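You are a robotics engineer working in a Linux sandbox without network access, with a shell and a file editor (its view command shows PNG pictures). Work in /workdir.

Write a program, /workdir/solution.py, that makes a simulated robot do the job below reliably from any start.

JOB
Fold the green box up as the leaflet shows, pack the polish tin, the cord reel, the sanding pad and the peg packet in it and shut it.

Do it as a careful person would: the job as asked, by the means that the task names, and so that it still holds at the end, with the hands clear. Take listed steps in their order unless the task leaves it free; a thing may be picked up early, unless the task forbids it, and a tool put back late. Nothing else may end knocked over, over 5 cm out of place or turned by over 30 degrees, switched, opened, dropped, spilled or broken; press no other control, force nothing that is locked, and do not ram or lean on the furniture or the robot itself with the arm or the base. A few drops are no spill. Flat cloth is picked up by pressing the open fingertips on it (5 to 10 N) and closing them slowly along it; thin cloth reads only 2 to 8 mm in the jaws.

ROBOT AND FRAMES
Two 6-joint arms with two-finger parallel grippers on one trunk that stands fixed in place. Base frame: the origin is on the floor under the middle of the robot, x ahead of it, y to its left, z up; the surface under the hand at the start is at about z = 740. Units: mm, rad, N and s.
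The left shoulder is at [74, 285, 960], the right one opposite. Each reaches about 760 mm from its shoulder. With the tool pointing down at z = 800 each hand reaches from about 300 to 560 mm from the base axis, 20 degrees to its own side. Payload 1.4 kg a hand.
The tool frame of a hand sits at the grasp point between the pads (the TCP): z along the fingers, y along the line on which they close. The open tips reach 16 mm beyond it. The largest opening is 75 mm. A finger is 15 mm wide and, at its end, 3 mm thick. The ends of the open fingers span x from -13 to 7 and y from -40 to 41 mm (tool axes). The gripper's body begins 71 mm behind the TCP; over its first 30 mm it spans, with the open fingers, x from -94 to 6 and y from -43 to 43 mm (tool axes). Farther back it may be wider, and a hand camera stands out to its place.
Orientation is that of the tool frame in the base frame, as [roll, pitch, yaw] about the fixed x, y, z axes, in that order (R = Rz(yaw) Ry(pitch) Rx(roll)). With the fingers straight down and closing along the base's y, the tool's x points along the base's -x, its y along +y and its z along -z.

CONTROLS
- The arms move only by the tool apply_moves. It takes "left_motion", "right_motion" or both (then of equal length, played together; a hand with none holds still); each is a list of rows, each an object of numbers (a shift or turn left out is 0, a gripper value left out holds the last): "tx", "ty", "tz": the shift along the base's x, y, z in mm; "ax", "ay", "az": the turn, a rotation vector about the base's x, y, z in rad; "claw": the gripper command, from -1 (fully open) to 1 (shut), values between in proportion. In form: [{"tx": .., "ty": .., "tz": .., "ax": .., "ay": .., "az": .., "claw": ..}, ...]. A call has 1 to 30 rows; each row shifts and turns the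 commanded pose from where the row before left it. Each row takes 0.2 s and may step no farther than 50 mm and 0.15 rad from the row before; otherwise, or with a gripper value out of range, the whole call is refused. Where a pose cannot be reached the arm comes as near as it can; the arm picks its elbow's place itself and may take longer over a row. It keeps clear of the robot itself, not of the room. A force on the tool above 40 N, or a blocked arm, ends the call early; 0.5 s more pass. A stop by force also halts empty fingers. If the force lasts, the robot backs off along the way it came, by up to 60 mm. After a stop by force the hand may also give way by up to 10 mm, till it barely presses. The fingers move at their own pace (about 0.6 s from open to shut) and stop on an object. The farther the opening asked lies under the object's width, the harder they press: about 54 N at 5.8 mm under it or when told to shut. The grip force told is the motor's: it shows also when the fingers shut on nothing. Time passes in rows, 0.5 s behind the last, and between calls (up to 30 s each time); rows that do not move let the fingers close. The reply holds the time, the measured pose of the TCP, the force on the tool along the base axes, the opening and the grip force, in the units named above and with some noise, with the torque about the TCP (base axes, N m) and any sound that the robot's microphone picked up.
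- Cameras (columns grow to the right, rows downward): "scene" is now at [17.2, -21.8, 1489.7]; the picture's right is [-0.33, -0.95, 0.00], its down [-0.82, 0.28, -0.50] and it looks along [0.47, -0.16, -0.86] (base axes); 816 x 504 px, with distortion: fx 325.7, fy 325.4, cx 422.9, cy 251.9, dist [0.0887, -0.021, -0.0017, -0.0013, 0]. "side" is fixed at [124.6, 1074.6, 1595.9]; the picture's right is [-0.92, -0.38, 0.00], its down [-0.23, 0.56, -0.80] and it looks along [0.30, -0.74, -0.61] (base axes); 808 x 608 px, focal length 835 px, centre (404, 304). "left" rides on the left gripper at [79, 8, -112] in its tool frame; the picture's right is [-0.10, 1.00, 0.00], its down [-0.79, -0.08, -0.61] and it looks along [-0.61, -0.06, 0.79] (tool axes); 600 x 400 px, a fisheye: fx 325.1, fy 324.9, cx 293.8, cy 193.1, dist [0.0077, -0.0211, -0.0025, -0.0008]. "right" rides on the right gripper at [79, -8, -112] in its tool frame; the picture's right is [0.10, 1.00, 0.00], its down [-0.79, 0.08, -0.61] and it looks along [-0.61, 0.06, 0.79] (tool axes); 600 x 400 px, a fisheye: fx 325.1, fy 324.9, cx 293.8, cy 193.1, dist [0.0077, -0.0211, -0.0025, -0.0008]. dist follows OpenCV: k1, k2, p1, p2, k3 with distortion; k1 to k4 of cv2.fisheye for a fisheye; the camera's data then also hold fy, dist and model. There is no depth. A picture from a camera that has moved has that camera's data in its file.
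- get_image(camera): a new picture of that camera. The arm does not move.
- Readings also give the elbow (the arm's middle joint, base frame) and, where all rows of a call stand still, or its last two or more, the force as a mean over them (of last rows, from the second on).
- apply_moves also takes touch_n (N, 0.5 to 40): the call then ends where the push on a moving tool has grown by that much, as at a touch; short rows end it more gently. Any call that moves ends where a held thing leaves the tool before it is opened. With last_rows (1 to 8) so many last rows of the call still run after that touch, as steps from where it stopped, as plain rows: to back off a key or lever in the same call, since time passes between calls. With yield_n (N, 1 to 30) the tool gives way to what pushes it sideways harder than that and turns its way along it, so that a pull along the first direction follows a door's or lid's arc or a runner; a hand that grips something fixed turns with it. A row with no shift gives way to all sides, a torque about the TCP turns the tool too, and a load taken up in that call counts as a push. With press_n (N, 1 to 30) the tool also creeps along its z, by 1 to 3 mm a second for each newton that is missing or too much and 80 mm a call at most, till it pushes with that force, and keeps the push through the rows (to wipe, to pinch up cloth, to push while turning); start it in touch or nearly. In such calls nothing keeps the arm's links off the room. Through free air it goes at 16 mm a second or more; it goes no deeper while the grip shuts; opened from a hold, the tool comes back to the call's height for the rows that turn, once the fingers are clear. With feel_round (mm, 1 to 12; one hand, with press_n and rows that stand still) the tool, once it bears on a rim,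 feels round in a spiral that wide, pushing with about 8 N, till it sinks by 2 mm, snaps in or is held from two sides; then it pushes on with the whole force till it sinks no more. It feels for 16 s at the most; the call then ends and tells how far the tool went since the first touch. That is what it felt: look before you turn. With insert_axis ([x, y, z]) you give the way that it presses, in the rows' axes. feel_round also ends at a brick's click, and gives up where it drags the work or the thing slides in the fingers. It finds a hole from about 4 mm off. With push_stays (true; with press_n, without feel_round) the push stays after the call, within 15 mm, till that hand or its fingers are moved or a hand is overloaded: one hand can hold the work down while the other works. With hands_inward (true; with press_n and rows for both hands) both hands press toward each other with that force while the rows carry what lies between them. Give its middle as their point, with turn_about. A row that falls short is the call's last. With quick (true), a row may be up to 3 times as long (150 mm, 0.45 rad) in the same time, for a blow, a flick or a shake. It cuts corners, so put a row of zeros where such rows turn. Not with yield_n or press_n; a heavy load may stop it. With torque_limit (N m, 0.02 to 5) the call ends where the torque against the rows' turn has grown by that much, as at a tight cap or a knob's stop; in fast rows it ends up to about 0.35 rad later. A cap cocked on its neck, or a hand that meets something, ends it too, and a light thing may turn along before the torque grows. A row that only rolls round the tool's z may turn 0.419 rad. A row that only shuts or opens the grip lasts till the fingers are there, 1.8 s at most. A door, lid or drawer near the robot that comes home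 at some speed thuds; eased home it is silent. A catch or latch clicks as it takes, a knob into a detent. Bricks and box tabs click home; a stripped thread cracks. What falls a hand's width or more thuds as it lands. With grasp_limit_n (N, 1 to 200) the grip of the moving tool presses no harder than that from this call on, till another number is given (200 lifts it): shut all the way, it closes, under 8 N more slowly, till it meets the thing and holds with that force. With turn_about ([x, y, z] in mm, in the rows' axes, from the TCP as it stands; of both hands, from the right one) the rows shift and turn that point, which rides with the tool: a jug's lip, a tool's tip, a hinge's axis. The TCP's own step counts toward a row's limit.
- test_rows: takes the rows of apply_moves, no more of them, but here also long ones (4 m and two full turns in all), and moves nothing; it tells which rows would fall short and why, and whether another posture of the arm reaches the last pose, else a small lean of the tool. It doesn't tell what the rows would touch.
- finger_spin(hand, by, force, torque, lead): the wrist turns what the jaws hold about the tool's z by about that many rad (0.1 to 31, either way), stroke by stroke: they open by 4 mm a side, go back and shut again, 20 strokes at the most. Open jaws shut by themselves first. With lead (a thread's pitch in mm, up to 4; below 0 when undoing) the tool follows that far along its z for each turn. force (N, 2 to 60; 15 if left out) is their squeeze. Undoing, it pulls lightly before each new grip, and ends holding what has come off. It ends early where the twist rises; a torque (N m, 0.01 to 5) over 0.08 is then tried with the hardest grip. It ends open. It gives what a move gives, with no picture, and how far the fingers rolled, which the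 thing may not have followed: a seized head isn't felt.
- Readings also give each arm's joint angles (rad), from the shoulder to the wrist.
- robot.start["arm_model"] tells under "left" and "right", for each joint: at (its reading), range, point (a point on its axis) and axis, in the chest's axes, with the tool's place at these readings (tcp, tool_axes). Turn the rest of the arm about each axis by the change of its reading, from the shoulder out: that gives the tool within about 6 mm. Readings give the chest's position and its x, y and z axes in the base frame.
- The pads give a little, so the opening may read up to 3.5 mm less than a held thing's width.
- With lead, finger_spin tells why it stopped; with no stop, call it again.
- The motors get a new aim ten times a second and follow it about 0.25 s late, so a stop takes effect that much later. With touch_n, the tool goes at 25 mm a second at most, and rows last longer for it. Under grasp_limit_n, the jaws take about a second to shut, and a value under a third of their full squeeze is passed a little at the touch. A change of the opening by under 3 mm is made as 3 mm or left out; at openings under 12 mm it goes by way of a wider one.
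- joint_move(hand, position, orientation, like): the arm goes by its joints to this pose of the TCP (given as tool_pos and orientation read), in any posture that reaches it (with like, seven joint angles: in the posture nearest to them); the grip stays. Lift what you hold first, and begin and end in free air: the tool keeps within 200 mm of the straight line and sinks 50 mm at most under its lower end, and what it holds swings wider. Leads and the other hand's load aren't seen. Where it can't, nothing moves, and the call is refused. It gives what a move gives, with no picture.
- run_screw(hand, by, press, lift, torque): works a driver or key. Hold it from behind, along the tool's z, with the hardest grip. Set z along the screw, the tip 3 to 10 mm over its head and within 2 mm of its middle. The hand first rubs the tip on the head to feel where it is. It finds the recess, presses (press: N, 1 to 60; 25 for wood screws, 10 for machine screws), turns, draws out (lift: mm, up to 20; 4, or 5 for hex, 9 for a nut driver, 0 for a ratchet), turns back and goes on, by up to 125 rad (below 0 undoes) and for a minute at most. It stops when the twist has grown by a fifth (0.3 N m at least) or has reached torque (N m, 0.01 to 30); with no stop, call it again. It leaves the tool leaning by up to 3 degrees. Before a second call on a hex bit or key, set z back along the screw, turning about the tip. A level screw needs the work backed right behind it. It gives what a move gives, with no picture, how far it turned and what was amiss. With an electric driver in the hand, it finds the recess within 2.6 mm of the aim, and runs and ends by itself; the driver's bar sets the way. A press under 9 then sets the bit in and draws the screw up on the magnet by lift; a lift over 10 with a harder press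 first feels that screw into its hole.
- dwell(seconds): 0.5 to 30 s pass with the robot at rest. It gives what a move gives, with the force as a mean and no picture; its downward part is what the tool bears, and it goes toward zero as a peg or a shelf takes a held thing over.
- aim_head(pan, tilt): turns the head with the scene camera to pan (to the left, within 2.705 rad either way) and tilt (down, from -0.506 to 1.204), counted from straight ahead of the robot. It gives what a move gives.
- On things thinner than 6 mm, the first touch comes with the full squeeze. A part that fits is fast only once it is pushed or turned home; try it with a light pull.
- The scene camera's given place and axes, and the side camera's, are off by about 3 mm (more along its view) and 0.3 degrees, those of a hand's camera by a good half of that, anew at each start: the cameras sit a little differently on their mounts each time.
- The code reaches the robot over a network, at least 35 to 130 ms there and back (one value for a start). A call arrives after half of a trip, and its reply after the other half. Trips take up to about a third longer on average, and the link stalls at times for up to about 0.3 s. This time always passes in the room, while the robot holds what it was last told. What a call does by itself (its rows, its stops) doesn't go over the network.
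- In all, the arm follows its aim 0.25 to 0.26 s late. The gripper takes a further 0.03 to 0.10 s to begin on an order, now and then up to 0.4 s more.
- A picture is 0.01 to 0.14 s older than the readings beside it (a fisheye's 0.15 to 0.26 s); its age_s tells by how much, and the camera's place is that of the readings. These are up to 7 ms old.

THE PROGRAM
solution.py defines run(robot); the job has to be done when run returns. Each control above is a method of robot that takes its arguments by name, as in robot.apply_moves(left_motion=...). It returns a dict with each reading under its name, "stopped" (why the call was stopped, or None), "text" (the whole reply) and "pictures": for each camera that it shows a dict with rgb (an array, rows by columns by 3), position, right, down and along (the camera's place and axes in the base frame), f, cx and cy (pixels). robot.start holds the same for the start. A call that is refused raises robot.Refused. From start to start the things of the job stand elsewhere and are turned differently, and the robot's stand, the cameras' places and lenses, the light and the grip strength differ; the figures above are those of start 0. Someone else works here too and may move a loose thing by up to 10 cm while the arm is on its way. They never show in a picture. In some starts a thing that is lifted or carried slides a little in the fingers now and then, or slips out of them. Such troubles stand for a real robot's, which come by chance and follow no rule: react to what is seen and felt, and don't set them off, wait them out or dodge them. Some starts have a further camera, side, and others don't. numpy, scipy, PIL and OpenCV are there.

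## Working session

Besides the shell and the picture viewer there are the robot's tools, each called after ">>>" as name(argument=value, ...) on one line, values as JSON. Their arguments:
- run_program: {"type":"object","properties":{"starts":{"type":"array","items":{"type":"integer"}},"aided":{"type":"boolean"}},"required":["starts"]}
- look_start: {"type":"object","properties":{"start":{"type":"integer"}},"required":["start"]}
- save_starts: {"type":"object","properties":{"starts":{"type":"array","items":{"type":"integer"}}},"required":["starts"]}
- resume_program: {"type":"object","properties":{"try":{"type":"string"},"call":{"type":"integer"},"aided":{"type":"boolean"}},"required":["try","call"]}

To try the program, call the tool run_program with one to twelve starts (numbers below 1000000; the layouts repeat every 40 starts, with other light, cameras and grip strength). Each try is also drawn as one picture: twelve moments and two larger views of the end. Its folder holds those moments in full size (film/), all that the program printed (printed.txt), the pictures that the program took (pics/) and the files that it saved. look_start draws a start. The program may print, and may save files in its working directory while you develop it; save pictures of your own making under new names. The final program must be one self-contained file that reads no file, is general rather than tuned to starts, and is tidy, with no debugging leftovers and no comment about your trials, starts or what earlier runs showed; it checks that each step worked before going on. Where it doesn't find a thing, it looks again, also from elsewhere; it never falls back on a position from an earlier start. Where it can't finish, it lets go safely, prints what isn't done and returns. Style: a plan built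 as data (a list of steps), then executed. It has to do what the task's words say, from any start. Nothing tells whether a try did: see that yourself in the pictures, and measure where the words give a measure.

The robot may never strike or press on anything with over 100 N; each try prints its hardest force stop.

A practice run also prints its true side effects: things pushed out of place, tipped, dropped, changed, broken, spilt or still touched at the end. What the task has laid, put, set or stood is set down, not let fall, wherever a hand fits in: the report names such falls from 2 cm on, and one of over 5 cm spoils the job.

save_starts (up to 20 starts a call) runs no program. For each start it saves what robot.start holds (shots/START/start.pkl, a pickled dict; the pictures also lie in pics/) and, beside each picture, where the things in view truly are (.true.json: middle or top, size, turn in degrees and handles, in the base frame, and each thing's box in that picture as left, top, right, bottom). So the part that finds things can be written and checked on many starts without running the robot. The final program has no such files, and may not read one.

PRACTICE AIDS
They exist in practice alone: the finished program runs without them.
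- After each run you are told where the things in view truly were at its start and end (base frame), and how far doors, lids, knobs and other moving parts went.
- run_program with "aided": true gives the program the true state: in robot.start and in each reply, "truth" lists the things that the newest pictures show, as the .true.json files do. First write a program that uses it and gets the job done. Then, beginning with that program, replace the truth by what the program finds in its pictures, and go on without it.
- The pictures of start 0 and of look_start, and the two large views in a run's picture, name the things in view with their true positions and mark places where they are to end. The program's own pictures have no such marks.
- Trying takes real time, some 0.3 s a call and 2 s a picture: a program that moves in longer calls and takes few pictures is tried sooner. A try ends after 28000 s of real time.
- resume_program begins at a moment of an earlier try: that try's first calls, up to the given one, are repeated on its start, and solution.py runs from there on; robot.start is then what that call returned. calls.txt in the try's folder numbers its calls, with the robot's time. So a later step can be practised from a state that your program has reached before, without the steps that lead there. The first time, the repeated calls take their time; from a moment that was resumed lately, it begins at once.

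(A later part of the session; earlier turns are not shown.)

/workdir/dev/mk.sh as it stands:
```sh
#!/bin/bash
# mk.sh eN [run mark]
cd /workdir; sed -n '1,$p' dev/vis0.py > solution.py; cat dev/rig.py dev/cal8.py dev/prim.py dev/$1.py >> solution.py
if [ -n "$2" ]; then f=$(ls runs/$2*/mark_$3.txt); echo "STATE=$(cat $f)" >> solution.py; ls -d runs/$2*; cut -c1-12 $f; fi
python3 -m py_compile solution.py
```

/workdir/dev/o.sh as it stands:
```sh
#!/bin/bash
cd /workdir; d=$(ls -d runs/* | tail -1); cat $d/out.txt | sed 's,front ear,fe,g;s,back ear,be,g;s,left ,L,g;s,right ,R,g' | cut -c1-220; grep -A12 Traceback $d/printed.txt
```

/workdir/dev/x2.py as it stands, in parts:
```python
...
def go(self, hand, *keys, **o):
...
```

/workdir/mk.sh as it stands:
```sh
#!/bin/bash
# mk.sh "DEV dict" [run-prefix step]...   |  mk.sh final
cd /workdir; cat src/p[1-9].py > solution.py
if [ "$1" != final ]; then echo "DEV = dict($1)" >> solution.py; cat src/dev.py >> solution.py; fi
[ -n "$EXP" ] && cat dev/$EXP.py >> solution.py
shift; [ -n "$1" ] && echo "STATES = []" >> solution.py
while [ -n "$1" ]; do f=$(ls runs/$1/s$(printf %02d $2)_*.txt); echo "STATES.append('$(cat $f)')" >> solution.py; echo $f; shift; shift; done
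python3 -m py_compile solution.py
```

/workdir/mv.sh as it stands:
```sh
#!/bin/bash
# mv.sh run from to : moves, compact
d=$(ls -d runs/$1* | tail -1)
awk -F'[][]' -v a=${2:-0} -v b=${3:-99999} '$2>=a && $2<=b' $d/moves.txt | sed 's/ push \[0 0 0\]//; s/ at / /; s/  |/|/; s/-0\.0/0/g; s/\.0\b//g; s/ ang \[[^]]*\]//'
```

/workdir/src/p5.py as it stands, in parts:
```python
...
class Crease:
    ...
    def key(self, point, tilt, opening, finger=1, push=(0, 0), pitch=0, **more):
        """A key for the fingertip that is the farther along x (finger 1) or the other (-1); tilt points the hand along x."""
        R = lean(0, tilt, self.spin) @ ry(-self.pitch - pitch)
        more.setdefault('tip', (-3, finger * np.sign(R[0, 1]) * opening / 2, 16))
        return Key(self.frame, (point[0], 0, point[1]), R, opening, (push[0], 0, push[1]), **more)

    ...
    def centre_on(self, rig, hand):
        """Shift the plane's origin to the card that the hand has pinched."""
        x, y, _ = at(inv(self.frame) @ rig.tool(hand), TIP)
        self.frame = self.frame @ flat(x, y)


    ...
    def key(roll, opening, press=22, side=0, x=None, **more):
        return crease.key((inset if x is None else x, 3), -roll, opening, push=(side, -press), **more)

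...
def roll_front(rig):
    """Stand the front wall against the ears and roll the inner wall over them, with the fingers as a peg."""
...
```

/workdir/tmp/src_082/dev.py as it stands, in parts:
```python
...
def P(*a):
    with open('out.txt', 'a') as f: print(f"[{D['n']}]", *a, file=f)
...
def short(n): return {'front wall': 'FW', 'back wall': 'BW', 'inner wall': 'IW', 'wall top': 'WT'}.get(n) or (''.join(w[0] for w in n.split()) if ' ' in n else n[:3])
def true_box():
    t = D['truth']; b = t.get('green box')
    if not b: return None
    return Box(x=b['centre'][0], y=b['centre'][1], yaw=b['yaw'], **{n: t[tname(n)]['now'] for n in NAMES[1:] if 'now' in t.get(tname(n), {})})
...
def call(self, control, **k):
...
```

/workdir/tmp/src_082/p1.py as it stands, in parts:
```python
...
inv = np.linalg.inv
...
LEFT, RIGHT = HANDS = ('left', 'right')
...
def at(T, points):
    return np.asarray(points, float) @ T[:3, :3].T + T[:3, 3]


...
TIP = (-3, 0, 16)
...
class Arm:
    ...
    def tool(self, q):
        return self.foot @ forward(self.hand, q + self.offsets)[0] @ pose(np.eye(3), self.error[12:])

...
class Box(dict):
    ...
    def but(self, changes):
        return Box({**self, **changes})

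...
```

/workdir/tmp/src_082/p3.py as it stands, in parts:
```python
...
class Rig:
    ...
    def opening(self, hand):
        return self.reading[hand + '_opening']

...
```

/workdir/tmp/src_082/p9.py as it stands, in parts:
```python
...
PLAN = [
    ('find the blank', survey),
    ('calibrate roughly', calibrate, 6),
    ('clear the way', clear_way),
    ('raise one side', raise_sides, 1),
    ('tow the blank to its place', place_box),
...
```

```bash
cd /workdir && d=$(ls -d runs/* | tail -1); echo $d; cat $d/out.txt | grep -v track | cut -c1-200
```

```text
runs/088_start59
[49] === 2 trial t=62 real=0
[56] T (0, -90) 16 0 -2 lowlead 0.0 o63.4 g15 m-2.0,-0.6 A0.1 | o63.2 g14 m-1.1,-0.5 A7.0 |
[64] T (0, -90) 16 7 -2 lowlead 1.8 o67.3 g13 m-2.7,-0.6 A0.6 | o66.8 g13 m-1.6,-0.5 A5.9 |
[72] T (0, -90) 16 -7 -2 lowlead -1.8 o64.2 g14 m-0.4,-0.7 A0.6 | o48.4 g0 m1.5,-1.6 A1.0 |
[80] T (0, -90) 16 7 -3 lowlead 1.8 o65.5 g14 m-0.4,-0.6 A0.9 | o65.3 g12 m0.2,-0.6 A7.1 |
[88] T (0, -90) 16 -7 -3 lowlead -1.8 o59.3 g12 m3.9,-1.4 A0.0 | o42.1 g0 m7.0,-2.0 A0.1 |
[96] T (0, -90) 16 14 -2 lowlead 3.5 o69.7 g12 m-3.4,-0.2 A0.1 | o69.4 g15 m-2.9,-0.6 A5.4 |
[104] T (0, -90) 16 -14 -2 lowlead -3.5 o35.4 g7 m19.2,-1.0 A-0.1 | o18.7 g0 m31.5,-14.2 A0.1 |
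[112] T (0, -90) 16 7 -1 lowlead 1.8 o65.5 g13 m-1.6,-0.6 A0.3 | o65.5 g12 m-1.2,-0.5 A6.2 |
[120] T (0, -90) 16 -7 -1 lowlead -1.8 o60.8 g13 m0.6,-1.5 A0.0 | o48.6 g0 m2.5,-1.9 A0.1 |
[128] T (0, -90) 8 0 -2 lowlead 0.0 o50.4 g7 m-2.4,-6.4 A-0.0 | o12.5 g4 m1.7,-0.3 A0.1 |
[132]   TEXT left hand out of reach: row 8 (row 8: the arm can't take that pose from this posture; short by 9.0 mm and 0.017 rad)
[132]   TROUBLE a place is out of reach
[132] FAILED trial a place is out of reach
```

```bash
cd /workdir && for s in 42 47 56 59 65 66 67 75; do echo "-- $s"; awk '/=== 13/,/=== 15/' runs/082_start$s/out.txt | grep -E "===|track|TROUBLE|click" | sed 's/ real=.*//; s/ err [^ ]*//; s/ sh=.*//; s/ [nf][sfb]e*=[0-9-]*\(([+-][0-9]*)\)*//g; s/  */ /g; s/track//; s/\[[0-9]*\]//' | tr '\n' ';' | cut -c1-700; echo; done; ./mv.sh 082_start59 575 645 | cut -c1-150
```

```text
-- 42
 === 13 raise the front wall t=562;  l at 383,11,0 WT=20(-15) IW=69(+14);  at 383,11,0 WT=20(-15) IW=69(+15);  lr at 386,12,1 FW=35 WT=16(-12) IW=42(+15); === 14 roll the inner wall over and lock it t=647;  r at 387,12,1 WT=16(-13) IW=42(+16);  at 387,12,1 FW=91 WT=58 IW=121; TEXT heard: click, click;  lr at 387,12,1 FW=89(-5) WT=92 IW=87; === 15 raise the near wing t=732;

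-- 47
 === 13 raise the front wall t=789;  l at 401,11,1 WT=19(-13) IW=70(+14);  at 401,11,1 WT=19(-13) IW=70(+14);  lr at 403,12,2 FW=36 WT=16(-9) IW=44(+14); === 14 roll the inner wall over and lock it t=865;  r at 404,12,2 WT=16(-8) IW=44(+13);  at 406,14,2 FW=91 WT=58 IW=121; TEXT heard: click, click;  lr at 406,13,2 FW=89(-4) WT=92 IW=87; === 15 raise the near wing t=952;

-- 56
 === 13 raise the front wall t=724;  l at 370,7,-1 WT=17(-11) IW=72(+12);  at 368,8,-1 WT=17(-12) IW=72(+12);  lr at 369,8,-1 FW=34 WT=17(-6) IW=46(+11); === 14 roll the inner wall over and lock it t=803;  r at 367,8,-1 FW=34(-4) WT=17(-5) IW=46(+11);  at 370,10,0 FW=91 WT=58 IW=121; TEXT heard: click, click;  lr at 369,9,0 WT=92 IW=87; === 15 raise the near wing t=921;

-- 59
 === 13 raise the front wall t=778;  l at 410,8,0 WT=78(-72) IW=13(+71);  at 410,8,0 WT=79(-73) IW=12(+72);  lr at 413,9,0 FW=29(-4) WT=57(-48) IW=16(+57); === 14 roll the inner wall over and lock it t=856;  r at 417,9,1 FW=29(-4) WT=57(-47) IW=16(+57);  at 418,10,1 FW=90 WT=97(-40) IW=60(+62); TROUBLE the tabs have not clicked;  at 415,-13,1 FW=52 WT=58(-20) IW=37(+34);  r at 418,-12,1 WT=58(-21) IW=37(+30);  at 420,-11,2 FW=89 WT=96(-38) IW=63(+59); TROUBLE the tabs have not clicked;  at 418,-28,2 FW=52 WT=58(-20) IW=37(+34);  r at 419,-28,2 WT=58(-21) IW=37(+28);  at 421,-28,2 FW=89 WT=94(-37) IW=66(+56); TROUBLE the tabs have not clicked; FAILED roll the inner wall over and lock it the t

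-- 65
 === 13 raise the front wall t=687;  l at 402,5,1 WT=12(-6) IW=78(+6);  at 402,5,1 WT=12(-6) IW=78(+6);  lr at 404,7,2 FW=32 WT=14(-6) IW=52(+11); === 14 roll the inner wall over and lock it t=764;  r at 406,8,2 WT=14(-4) IW=52(+10);  at 407,9,3 FW=91 WT=58 IW=121; TROUBLE a place is out of reach;  at 311,-169,1 FW=52(+53) WT=33(+25) IW=72(+50); TROUBLE a place is out of reach;  at 311,-169,1 FW=52(+54) WT=33(+25) IW=72(+50); TROUBLE a place is out of reach;

-- 66
 === 13 raise the front wall t=635;  l at 366,16,-1 WT=13(-7) IW=77(+8);  at 366,16,-1 WT=13(-7) IW=76(+7);  lr at 368,18,0 FW=35 WT=11(-4) IW=51(+7); === 14 roll the inner wall over and lock it t=739;  r at 367,17,0 IW=51(+7);  at 368,18,1 FW=91 WT=57 IW=122; TROUBLE the tabs have not clicked;  at 367,2,2 FW=52 WT=37 IW=74;  r at 366,1,1 ;  at 367,2,2 FW=91 WT=59 IW=121; TEXT heard: click, click;  lr at 366,2,2 WT=90 IW=89; === 15 raise the near wing t=959;

-- 67
 === 13 raise the front wall t=755;  l at 398,9,-1 WT=19(-13) IW=71(+13);  at 397,9,-1 WT=19(-13) IW=71(+13);  lr at 400,11,0 FW=35 WT=17(-10) IW=45(+15); === 14 roll the inner wall over and lock it t=829;  r at 400,10,0 WT=17(-10) IW=45(+15);  at 402,12,0 FW=91 WT=59 IW=121; TROUBLE the tabs have not clicked;  at 401,-7,1 FW=52 WT=40 IW=71;  r at 401,-7,1 ;  at 402,-6,2 FW=90 WT=61 IW=119; TEXT heard: click, click;  lr at 402,-7,2 WT=92 IW=87; === 15 raise the near wing t=1034;

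-- 75
 === 13 raise the front wall t=582;  l at 379,15,0 WT=18(-12) IW=72(+12);  at 378,15,1 WT=18(-12) IW=72(+12);  lr at 380,16,1 FW=36 WT=15(-8) IW=46(+14); === 14 roll the inner wall over and lock it t=654;  r at 380,17,1 WT=15(-8) IW=46(+14);  at 381,18,2 FW=91 WT=58 IW=122; TEXT heard: click, click;  lr at 380,16,2 WT=92 IW=87; === 15 raise the near wing t=774;

[576] R 1 [6 -88 32] miss [1.7 1.3 4.9] push [0 5 0] F [1 -6 -2] lag 2 18 o 46.3| 417,10,1
[578] R 3 [7 -88 35] miss [1.7 1.2 6.8] push [0 5 -3] F [4 -5 1] lag 1 15 o 39.5| 417,11,1 WT=67 IW=27
[580] R 1 [7 -88 37] miss [1.9 1.3 8.8] push [0 5 -3] F [2 -5 1] lag 1 15 o 39.5| 417,11,1
[582] R 3 [7 -88 37] miss [2.4 1.7 7.9] push [0 4 -4] F [5 -3 1] lag 2 13 o 33.3| 417,11,1 WT=84 IW=32
[584] R 2 [7 -88 32] miss [3.3 1.4 3.1] push [0 3 -4] F [3 -3 5] lag 1 12 o 27.8| 417,11,1 WT=95 IW=39
[586] R 1 [8 -88 28] miss [4.2 1.5 -0.4] push [0 3 -4] F [-2 -5 7] lag 2 14 o 27.8| 417,11,1
[588] R 3 [9 -88 22] miss [3.2 2.5 -8.1] push [0 2 -4] F [0 0 0] lag 3 21 o 20 STOP | 418,10,1 IW=58 nfe=92
[590] L 4 [-90 35 9] miss [-1.2 -0.5 2.3] push [0 0 -15] F [0 -1 17] lag 3 58 o 2.1| 418,10,1
[592] R 3 [9 -88 22] miss [3.8 1 -4.5] push [0 2 -4] F [-2 -3 10] lag 1 17 o 20.3| 418,10,1
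[594] R 1 [9 -88 18] miss [3.5 0.9 -8.1] push [0 2 -4] F [-1 -2 12] lag 2 20 o 20.3| 418,10,1
[596] R 5 [5 -88 20] miss [-0.7 -2.3 -5.1] push [0 0 -8] F [-1 1 14] lag 1 45 o 20| 418,10,1
[598] L 16 [-90 95 113] miss [3.2 -3.5 3.6] F [0 -1 -1] lag 0 6 o 40| 418,10,1
[601] L 21 [-25 -52 25] miss [2.3 -6.3 0.1] F [-1 1 1] lag 1 7 o 8.3| 418,10,1
[603] L 12 [-25 -72 8] miss [-0.7 -12 0.1] push [0 -3 -15] F [-1 11 19] lag 4 71 o 7.5| 418,10,1
[605] R 7 [3 -82 70] miss [1.1 -0.5 5.3] F [0 0 -2] lag 0 5 o 28.1| 418,6,1
[607] R 10 [3 -80 72] miss [0.9 -2.5 1.4] F [1 2 -1] lag 1 3 o 0| 418,5,1
[609] L 3 [-25 -72 8] miss [-1 -2.2 -2.3] push [0 -3 -15] F [1 6 17] lag 7 76 o 13.8| 419,0,1 IW=61
[611] R 4 [3 -80 62] miss [-0.2 -1.1 -2.5] F [0 1 2] lag 0 3 o 0| 419,0,1
[613] R 6 [3 -81 54] miss [7.3 1.9 10.6] push [0 1 -6] F [1 1 4] lag 0 9 o 0| 419,0,1
[615] R 9 [3 -80 62] miss [2.1 0.3 4.3] F [0 0 -1] lag 0 5 o 0| 419,0,1
[617] L 3 [-25 -72 8] miss [-1.1 -0.3 -3.2] push [0 -3 -15] F [1 6 18] lag 7 77 o 17.2| 419,-1,1
[619] R 4 [3 -79 62] miss [2.1 0.5 3.7] F [0 0 -1] lag 0 4 o 0| 419,-1,1
[621] R 6 [5 -78 54] miss [7.4 3.8 12.2] push [0 1 -6] F [2 1 3] lag 0 7 o 0| 419,-1,1
[623] R 9 [3 -79 62] miss [0.9 -0.6 2.9] F [2 1 0] lag 0 3 o 0| 418,-1,1
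[625] L 3 [-25 -72 8] miss [-0.8 0.6 -4.1] push [0 -3 -15] F [0 7 18] lag 7 78 o 19.5| 418,-2,1
[627] R 4 [3 -81 62] miss [0.6 -1.5 2.6] F [2 1 0] lag 0 3 o 0| 418,-2,1
[629] R 6 [4 -82 54] miss [7.7 2.4 12.4] push [0 1 -6] F [-4 -2 3] lag 0 7 o 0| 418,-2,1
[631] R 9 [3 -81 62] miss [0.9 0.4 4.4] F [1 -1 -2] lag 0 5 o 0| 418,-2,1 IW=64
[633] L 3 [-25 -72 8] miss [-0.8 1.3 -5.6] push [0 -3 -15] F [0 7 16] lag 8 79 o 23.4| 418,-2,1
[635] R 4 [3 -80 62] miss [1.3 0.6 4.2] F [0 0 -1] lag 0 4 o 0| 418,-2,1
[637] R 6 [4 -79 54] miss [7.2 4.1 12.4] push [0 1 -6] F [1 1 3] lag 0 7 o 0| 418,-2,1
[639] R 9 [3 -80 62] miss [1.2 0.2 4.8] F [1 1 0] lag 0 5 o 0| 418,-3,1
[641] R 2 [3 -97 90] miss [1 -1.7 2.8] F [7 3 0] lag 0 4 o 0| 418,-3,1
[643] L 10 [-25 0 100] miss [0.2 2.9 2.9] F [3 -1 0] lag 1 4 o 9.1| 415,-13,1 FW=52 WT=58 IW=37
[645] L 5 [-25 -3 97] miss [-1.6 0.9 1.8] F [-2 0 0] lag 0 3 o 9.1| 415,-13,1
```

```bash
cd /workdir && for s in 42 66 65; do echo "-- $s"; a=$(grep -m1 "=== 14" runs/082_start$s/out.txt | sed 's/\].*//; s/\[//'); ./mv.sh 082_start$s $((a+14)) $((a+62)) | cut -c1-130 | awk 'NR>3' | head -28; done; ls runs/082_start59/s14*
```

```text
-- 42
[462] R 3 [5 -88 22] miss [-1.5 -3.6 -3.1] push [0 3 -4] F [1 -1 4] lag 1 13 o 29.1| 387,12,1 IW=104
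[464] R 3 [4 -88 19] miss [-2.5 -3.4 -2.1] push [0 2 -4] F [0 -2 6] lag 1 15 o 19.6| 387,12,1 IW=126
[466] R 5 [5 -88 20] miss [-1.2 -3.6 1.4] push [0 0 -8] F [-1 -2 7] lag 3 36 o 11.9| 387,12,1 WT=46
[468] L 17 [-87 95 113] miss [-0.7 0.9 2.3] F [0 0 0] lag 0 3 o 39.8| 387,12,1 WT=58 IW=121
[471] L 21 [-25 -52 25] miss [-1.4 1.2 -2.3] F [-2 1 1] lag 0 3 o 9.5| 387,12,1
[473] L 12 [-25 -72 8] miss [3.3 1.9 5.7] push [0 -3 -15] F [3 1 16] lag 5 67 o 8.8| 387,12,1
[475] R 7 [6 -83 70] miss [0.8 -0.1 3.9] F [2 2 -1] lag 0 4 o 27.5| 387,12,1
[477] R 10 [6 -81 72] miss [-0.6 1 0.9] F [-1 -1 1] lag 0 1 o 0| 387,12,1
[479] L 3 [-25 -72 8] miss [3.6 2.6 4.6] push [0 -3 -15] F [0 3 14] lag 5 68 o 12.1| 387,12,1
[481] R 4 [6 -81 62] miss [-1.3 0 -1.3] F [-1 -1 0] lag 0 2 o 0| 387,12,1
[483] R 6 [4 -81 54] miss [2.5 1.5 2.6] push [0 1 -6] F [-1 0 6] lag 1 15 o 0| 387,12,1
[485] R 16 [4 -81 51] miss [6.1 1.7 6.4] push [0 3 -27] F [0 -4 26] lag 3 74 o 0| 387,12,1 WT=83 IW=97
[487] R 9 [6 -81 62] miss [1.5 -0.5 3.9] F [1 0 -2] lag 0 4 o 0| 387,12,1
[489] R 2 [6 -98 90] miss [-1.7 -0.9 3.2] F [2 0 -1] lag 0 4 o 0| 387,12,1
[491] L 10 [-25 0 100] miss [0.5 2.8 5.1] F [2 0 0] lag 1 6 o 9.4| 387,12,1
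[493] L 4 [-25 0 110] miss [1.9 2.3 5.5] F [-3 1 -1] lag 0 6 o 9.4| 387,12,1
[495] L 16 [-35 391 130] miss [0.6 1.9 0.7] F [-2 -1 -1] lag 0 2 o 74.6| 387,12,1
[497] R 3 [6 -80 70] miss [0 -0.3 0.5] F [-3 -1 1] lag 0 1 o 0| 387,12,1
[499] R 4 [6 -80 62] miss [0 -0.8 -0.7] F [0 0 1] lag 0 1 o 0| 387,12,1
[501] R 6 [6 -81 54] miss [2.8 -0.4 4.6] push [0 1 -6] F [3 2 4] lag 1 12 o 0| 387,12,1
[503] R 16 [6 -81 51] miss [5.3 -1 6.2] push [0 3 -27] F [0 -2 26] lag 4 68 o 0| 387,12,1 WT=94 IW=87
-- 66
[545] R 2 [8 -88 26] miss [4.1 0.7 -1.4] push [0 3 -4] F [1 -1 6] lag 1 11 o 29.2| 368,18,1 IW=112
[547] R 1 [9 -88 23] miss [4.7 0.3 -2.7] push [0 3 -4] F [-1 -3 7] lag 1 11 o 29.2| 368,18,1
[549] R 3 [10 -88 20] miss [4.7 0.2 -2.4] push [0 2 -4] F [-1 -2 7] lag 1 12 o 20| 368,18,1 IW=134
[551] R 5 [5 -88 20] miss [0.2 -1.9 0.5] push [0 0 -8] F [-2 0 8] lag 2 37 o 15.6| 368,18,1 WT=34
[553] L 16 [-86 95 113] miss [2.2 -1.8 4.5] F [-1 -1 -1] lag 0 5 o 40| 368,18,1 WT=57 IW=122 ns=90
[556] L 21 [-25 -52 25] miss [-0.7 -2.1 0.9] F [0 0 2] lag 1 2 o 8| 367,18,1
[558] L 11 [-25 -72 8] miss [4.8 0.6 5.4] push [0 -3 -15] F [-1 2 15] lag 5 61 o 7.6| 367,18,1
[560] R 7 [3 -86 70] miss [0.7 0.9 2.9] F [-1 0 -1] lag 0 3 o 27.6| 367,18,1
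[562] R 10 [3 -84 72] miss [0.3 0 -0.7] F [-1 0 0] lag 0 1 o 0| 367,18,1
[564] L 3 [-25 -72 8] miss [5.1 2.4 3.9] push [0 -3 -15] F [1 3 15] lag 6 63 o 11.6| 367,18,1
[566] R 4 [3 -84 62] miss [-0.9 -1 -2.2] F [-1 0 1] lag 0 3 o 0| 367,18,1
[568] R 6 [2 -85 54] miss [3.6 1.6 1.5] push [0 1 -6] F [0 -1 7] lag 1 16 o 0| 367,18,1
[570] R 16 [2 -85 51] miss [8.2 1.5 4.6] push [0 3 -27] F [2 -3 26] lag 5 79 o 0| 367,18,1 WT=69 IW=111
[572] R 9 [3 -84 62] miss [2.8 1.7 4.2] F [0 0 0] lag 0 5 o 0| 367,18,1
[574] L 3 [-25 -72 8] miss [5.3 3 3.3] push [0 -3 -15] F [2 2 14] lag 6 63 o 13.6| 367,18,1 WT=60 IW=120
[576] R 4 [3 -83 62] miss [1.3 1.3 2.5] F [-1 0 -1] lag 0 3 o 0| 367,17,1
[578] R 6 [5 -81 54] miss [3.2 2.9 1.4] push [0 1 -6] F [4 -1 7] lag 1 16 o 0| 367,17,1
[580] R 16 [5 -81 51] miss [7.8 4.2 5.7] push [0 3 -27] F [1 -3 26] lag 4 79 o 0| 367,17,1
[582] R 9 [3 -83 62] miss [1.6 0.6 2.2] F [1 0 0] lag 0 3 o 0| 367,17,1
[584] L 3 [-25 -72 8] miss [5.4 3.2 2.7] push [0 -3 -15] F [0 4 14] lag 6 64 o 14| 367,17,1
[586] R 4 [3 -85 62] miss [1 -0.8 1.6] F [1 2 0] lag 0 2 o 0| 367,17,1 WT=57
-- 65
[522] L 4 [-88 36 9] miss [1.2 -0.7 3.4] push [0 0 -15] F [0 1 17] lag 4 62 o 2.1| 407,9,3
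[524] R 3 [4 -87 21] miss [-2 -1.3 -2.5] push [0 3 -4] F [0 -4 5] lag 1 16 o 29| 407,9,3
[526] R 3 [3 -88 19] miss [-2.1 -2.8 -3.4] push [0 2 -4] F [0 -2 6] lag 1 17 o 20.5| 407,9,3 WT=34 IW=125
[528] R 5 [5 -87 20] miss [-0.8 -1.5 0.7] push [0 0 -8] F [0 -2 8] lag 2 36 o 10.9| 407,9,3 WT=51
[530] L 17 [-88 96 113] miss [4.7 -3.4 4.2] F [1 -1 -2] lag 0 7 o 39.9| 407,9,3 WT=58 IW=121
[533] L 21 [-25 -52 25] miss [4.7 -4.3 0.8] F [3 -1 -1] lag 1 6 o 9.6| 407,9,3
[535] L 12 [-25 -72 8] miss [-1.4 4.5 -10.3] push [0 -3 -15] F [-1 2 1] lag 4 88 o 9.5| 407,9,3
[537] L 5 [-25 -72 8] miss [-1.4 4.6 -10.4] push [0 -3 -15] F [0 2 2] lag 4 88 o 9.5| 407,9,3
[539] R 7 [3 -84 70] miss [3.2 2.8 55.8] F [0 0 5] lag 10 56 o 13.5| 406,4,3 WT=54
[541] R 3 [3 -84 70] miss [6.9 6.4 60.5] F [1 -1 4] lag 9 61 o 18.6| 405,-3,2 WT=50 IW=117
[543] L 7 [-26 -36 60] miss [-1.3 8 1.6] F [0 0 -2] lag 1 8 o 9.6| 404,-2,2
[545] R 8 [-36 -89 68] miss [18 7.1 17.7] F [2 1 -2] lag 1 25 o 18.1| 360,-13,-1
[547] L 5 [-26 -36 110] miss [1.4 7.2 2.9] F [-1 0 0] lag 2 8 o 9.6| 360,-13,-1
[549] L 11 [-106 415 170] miss [2.6 6.5 -0.7] F [-2 -2 0] lag 1 7 o 74.7| 360,-13,0
[551] R 5 [-36 -89 110] miss [19.9 8.1 18.7] F [1 1 0] lag 1 27 o 18.1| 357,-16,0
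[553] R 8 [-150 -423 170] miss [21.6 6.1 17.4] F [-2 2 -2] lag 2 27 o 74.7| 311,-169,1 FW=52 WT=33 IW=72 nfe=88
[556] L 21 [-86 35 100] miss [0.4 5 -1.1] F [2 -2 0] lag 1 5 o 59.7| 311,-169,1
[558] L 14 [-86 35 9] miss [0.1 3.4 -14.8] F [0 1 1] lag 2 15 o 59.7| 311,-169,1
[560] L 7 [-86 57 68] miss [0.3 0.5 4] F [1 -4 -1] lag 0 4 o 59.7| 311,-169,1
[562] R 5 [-59 -259 153] miss [20.2 4.2 16.4] F [-3 1 -1] lag 2 25 o 74.7| 311,-169,1
runs/082_start59/s14_561.txt
```

```bash
cd /workdir && cat > dev/x4.py <<'E'

def trial(rig):
    def st(tag):
        rig.call('get_image', camera='scene'); t = true_box()
        P(tag, f"o{rig.opening(RIGHT):.1f} g{rig.reading['right_gripper_force']:.0f}", 'F', np.array(rig.reading['right_wrist_force']), 'tip', at(inv(t.frame) @ rig.tool(RIGHT), TIP), *[f"{short(n)}={t[n]:.0f}" for n in ('x', 'y', 'yaw', 'front wall', 'wall top', 'inner wall')])
    front = roll_front(rig); st('rolled')
    front.centre_on(rig, RIGHT)
    k = lambda z, push=0, pitch=28, **m: front.key((0, z), 0, 10, pitch=pitch, tip=TIP, push=(0, push), grip=True, **m)
    rig.go(RIGHT, k(20, 0, rows=4)); st('nopush')
    rig.go(RIGHT, k(20, 0, rows=5), grasp_limit_n=200); st('full')
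    for p in (18, 28, 18, 28):
        rig.go(RIGHT, k(20, 0, p, rows=4)); st(f'pitch{p}')
    rig.go(RIGHT, k(20, -10, rows=4)); st('down')
    rig.go(RIGHT, k(20, 0, rows=4), k(20, 0, rows=4).but(grip=False, opening=28), k(80).but(grip=False, opening=28)); st('free')
PLAN[14:] = [('trial', trial)]
E
EXP=x4 ./mk.sh "cheat=1" 082_start59 14; grep -n "together" src/*.py
```

```text
runs/082_start59/s14_561.txt
src/dev.py:51:_together = Rig.together
src/dev.py:52:def together(self, stages, *a, **k):
src/dev.py:54:        for stage in stages: _together(self, [stage], *a, **k)
src/dev.py:55:    else: _together(self, stages, *a, **k)
src/dev.py:56:Rig.together = together
src/p3.py:110:        self.together([{hand: key} for key in keys], **options)
src/p3.py:112:    def together(self, stages, step=20, retries=2, **options):
src/p3.py:143:            self.together(stages if stop else stages[1:], step, retries - bool(stop), **options)
```

>>> resume_program(try="082_start59", call=561, aided=true)

```text
start 59: the program ran to its end; ended at 905 s after 36 calls; force stops 0; side effects: none; picture: runs/089_start59/film.png
truly, at the start (base frame, mm): green box middle [510.0, 169.0, 741.0], turned 41.0 degrees; polish tin middle [374.0, -257.0, 750.0], turned 79.0 degrees; green box inside top [508.0, 170.0, 743.0], turned 41.0 degrees; cord reel middle [411.0, -99.0, 751.0], turned 162.0 degrees; sanding pad middle [503.0, -72.0, 750.0], turned -147.0 degrees; peg packet middle [644.0, -217.0, 750.0], turned 66.0 degrees; green box left back ear middle [354.0, 178.0, 741.0], turned to 0.0 degrees (shut 90.0, open 0.0); green box left side middle [427.0, 95.0, 741.0], turned to 0.0 degrees (shut 90.0, open 0.0); green box left lid wing middle [289.0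, 266.0, 741.0], turned to 0.0 degrees (shut 90.0, open 0.0); green box back wall middle [436.0, 252.0, 741.0], turned to -0.0 degrees (shut 90.0, open 0.0); green box lid middle [366.0, 331.0, 741.0], turned to -0.0 degrees (shut 90.0, open 0.0); green box left front ear middle [501.0, 11.0, 741.0], turned to -0.0 degrees (shut 90.0, open 0.0); green box lid flap middle [299.0, 406.0, 741.0], turned to 0.0 degrees (shut 90.0, open 0.0); green box front wall middle [583.0, 86.0, 741.0], turned to -0.0 degrees (shut 90.0, open 0.0); green box right back ear middle [519.0, 324.0, 741.0], turned to 0.0 degrees (shut 90.0, open 0.0); green box right lid wing middle [440.0, 400.0, 741.0], turned to 0.0 degrees (shut 90.0, open 0.0)
truly, at the end (base frame, mm): green box middle [429.0, 23.0, 742.0], turned 0.0 degrees; polish tin middle [428.0, -269.0, 750.0], turned 79.0 degrees; green box inside top [429.0, 25.0, 743.0], turned 0.0 degrees; cord reel middle [449.0, -357.0, 751.0], turned 162.0 degrees; sanding pad middle [520.0, -268.0, 750.0], turned 179.0 degrees; peg packet middle [601.0, -297.0, 750.0], turned 0.0 degrees; green box wall top middle [428.0, -60.0, 791.0], turned to 69.6 degrees (shut 90.0, open 0.0); green box inner wall middle [428.0, -56.0, 768.0], turned to 108.7 degrees (shut 90.0, open 0.0); green box front wall middle [428.0, -63.0, 766.0], turned to 89.8 degrees (shut 90.0, open 0.0); green box left front ear middle [371.0, -60.0, 766.0], turned to 89.6 degrees (shut 90.0, open 0.0); green box right front ear middle [485.0, -60.0, 765.0], turned to 89.6 degrees (shut 90.0, open 0.0); green box left back ear middle [369.0, 106.0, 765.0], turned to 92.6 degrees (shut 90.0, open 0.0); green box left side middle [342.0, 24.0, 766.0], turned to 89.9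 degrees (shut 90.0, open 0.0); green box right side middle [514.0, 23.0, 766.0], turned to 91.5 degrees (shut 90.0, open 0.0); green box back wall middle [429.0, 134.0, 742.0], turned to -0.0 degrees (shut 90.0, open 0.0); green box left lid wing middle [329.0, 243.0, 742.0], turned to 0.1 degrees (shut 90.0, open 0.0)
truly, parts that move: green box left back ear turns from 90 (shut) to 0 (open) degrees: 0 at the start, -62.6 to 159.9 on the way, 92.6 at the end; green box left side turns from 90 (shut) to 0 (open) degrees: 0 at the start, 0 to 156.6 on the way, 89.9 at the end; green box left lid wing turns from 90 (shut) to 0 (open) degrees: 0 at the start, 0 to 0.1 on the way, 0.1 at the end; green box back wall turns from 90 (shut) to 0 (open) degrees: -0 at the start, -2 to 1.7 on the way, -0 at the end; green box lid turns from 90 (shut) to 0 (open) degrees: -0 at the start, -0.3 to 0.1 on the way, -0.1 at the end; green box left front ear turns from 90 (shut) to 0 (open) degrees: -0 at the start, -62.6 to 157.8 on the way, 89.6 at the end; green box lid flap turns from 90 (shut) to 0 (open) degrees: 0 at the start, 0 to 0 on the way, 0 at the end; green box front wall turns from 90 (shut) to 0 (open) degrees: -0 at the start, -0.3 to 90.5 on the way, 89.8 at the end
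```

```bash
cd /workdir && d=$(ls -d runs/* | tail -1); echo $d; cat $d/out.txt | grep -v track | cut -c1-200; cat tmp/col.py | head -40
```

```text
runs/089_start59
[561] === 14 trial t=856 real=0
[575]   TEXT stopped in row 3 (right hand): the held thing left the tool
[581] rolled o19.5 g16 F [-3.2 -3.2 15.0] tip [3.7 -81.5 26.3] x=417 y=10 yaw=1 FW=90 WT=97 IW=60
[583] nopush o18.2 g16 F [2.2 1.4 2.7] tip [5.5 -84.7 28.6] x=422 y=20 yaw=1 FW=89 WT=96 IW=63
[585] full o14.6 g49 F [-1.7 -1.1 2.8] tip [3.2 -85.6 29.2] x=424 y=26 yaw=2 FW=89 WT=83 IW=83
[587] pitch18 o13.0 g42 F [-2.0 -2.3 1.4] tip [6.1 -86.5 32.7] x=428 y=30 yaw=2 FW=89 WT=77 IW=92
[589] pitch28 o9.4 g53 F [1.9 0.9 2.3] tip [3.5 -86.4 29.0] x=429 y=27 yaw=0 FW=90 WT=70 IW=107
[591] pitch18 o9.1 g53 F [-4.2 -1.1 5.7] tip [8.4 -88.2 38.2] x=429 y=27 yaw=0 FW=90 WT=70 IW=108
[593] pitch28 o9.1 g53 F [4.4 3.1 3.9] tip [4.2 -88.1 30.2] x=429 y=26 yaw=0 FW=90 WT=70 IW=109
[595] down o8.6 g53 F [1.5 0.7 14.8] tip [1.4 -88.3 26.6] x=429 y=26 yaw=0 FW=90 WT=70 IW=110
[597] free o27.8 g0 F [0.7 1.0 -2.4] tip [-11.3 -93.6 74.6] x=429 y=23 yaw=0 FW=90 WT=70 IW=109
[597] END t=905 real=152
exec(open('tmp/lib.py').read())
rig=load_rig('081_start1',14)
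L=Key(rig.box.frame, (-25, -72, 8), lean(-90, 42), 20)
a=rig.arms[LEFT].balls(rig.arms[LEFT].joints(L.pose),20)
for spin in (0,-45,-60,-75,-90,45,60,75,90):
  for tilt in (-2,10):
    f=Crease(rig.box,5,-83,90,spin); k=f.key((1.5,51),tilt,0); q=rig.arms[RIGHT].joints(k.pose); b=rig.arms[RIGHT].balls(q,0)
    d=norm(a[:,None,:3]-b[:,:3],axis=-1)-a[:,3:]-b[:,3]
    print(spin,tilt,round(d.min()),round(d[:,-14:].min()),round(room(q)),end=' | ')
  print()
```

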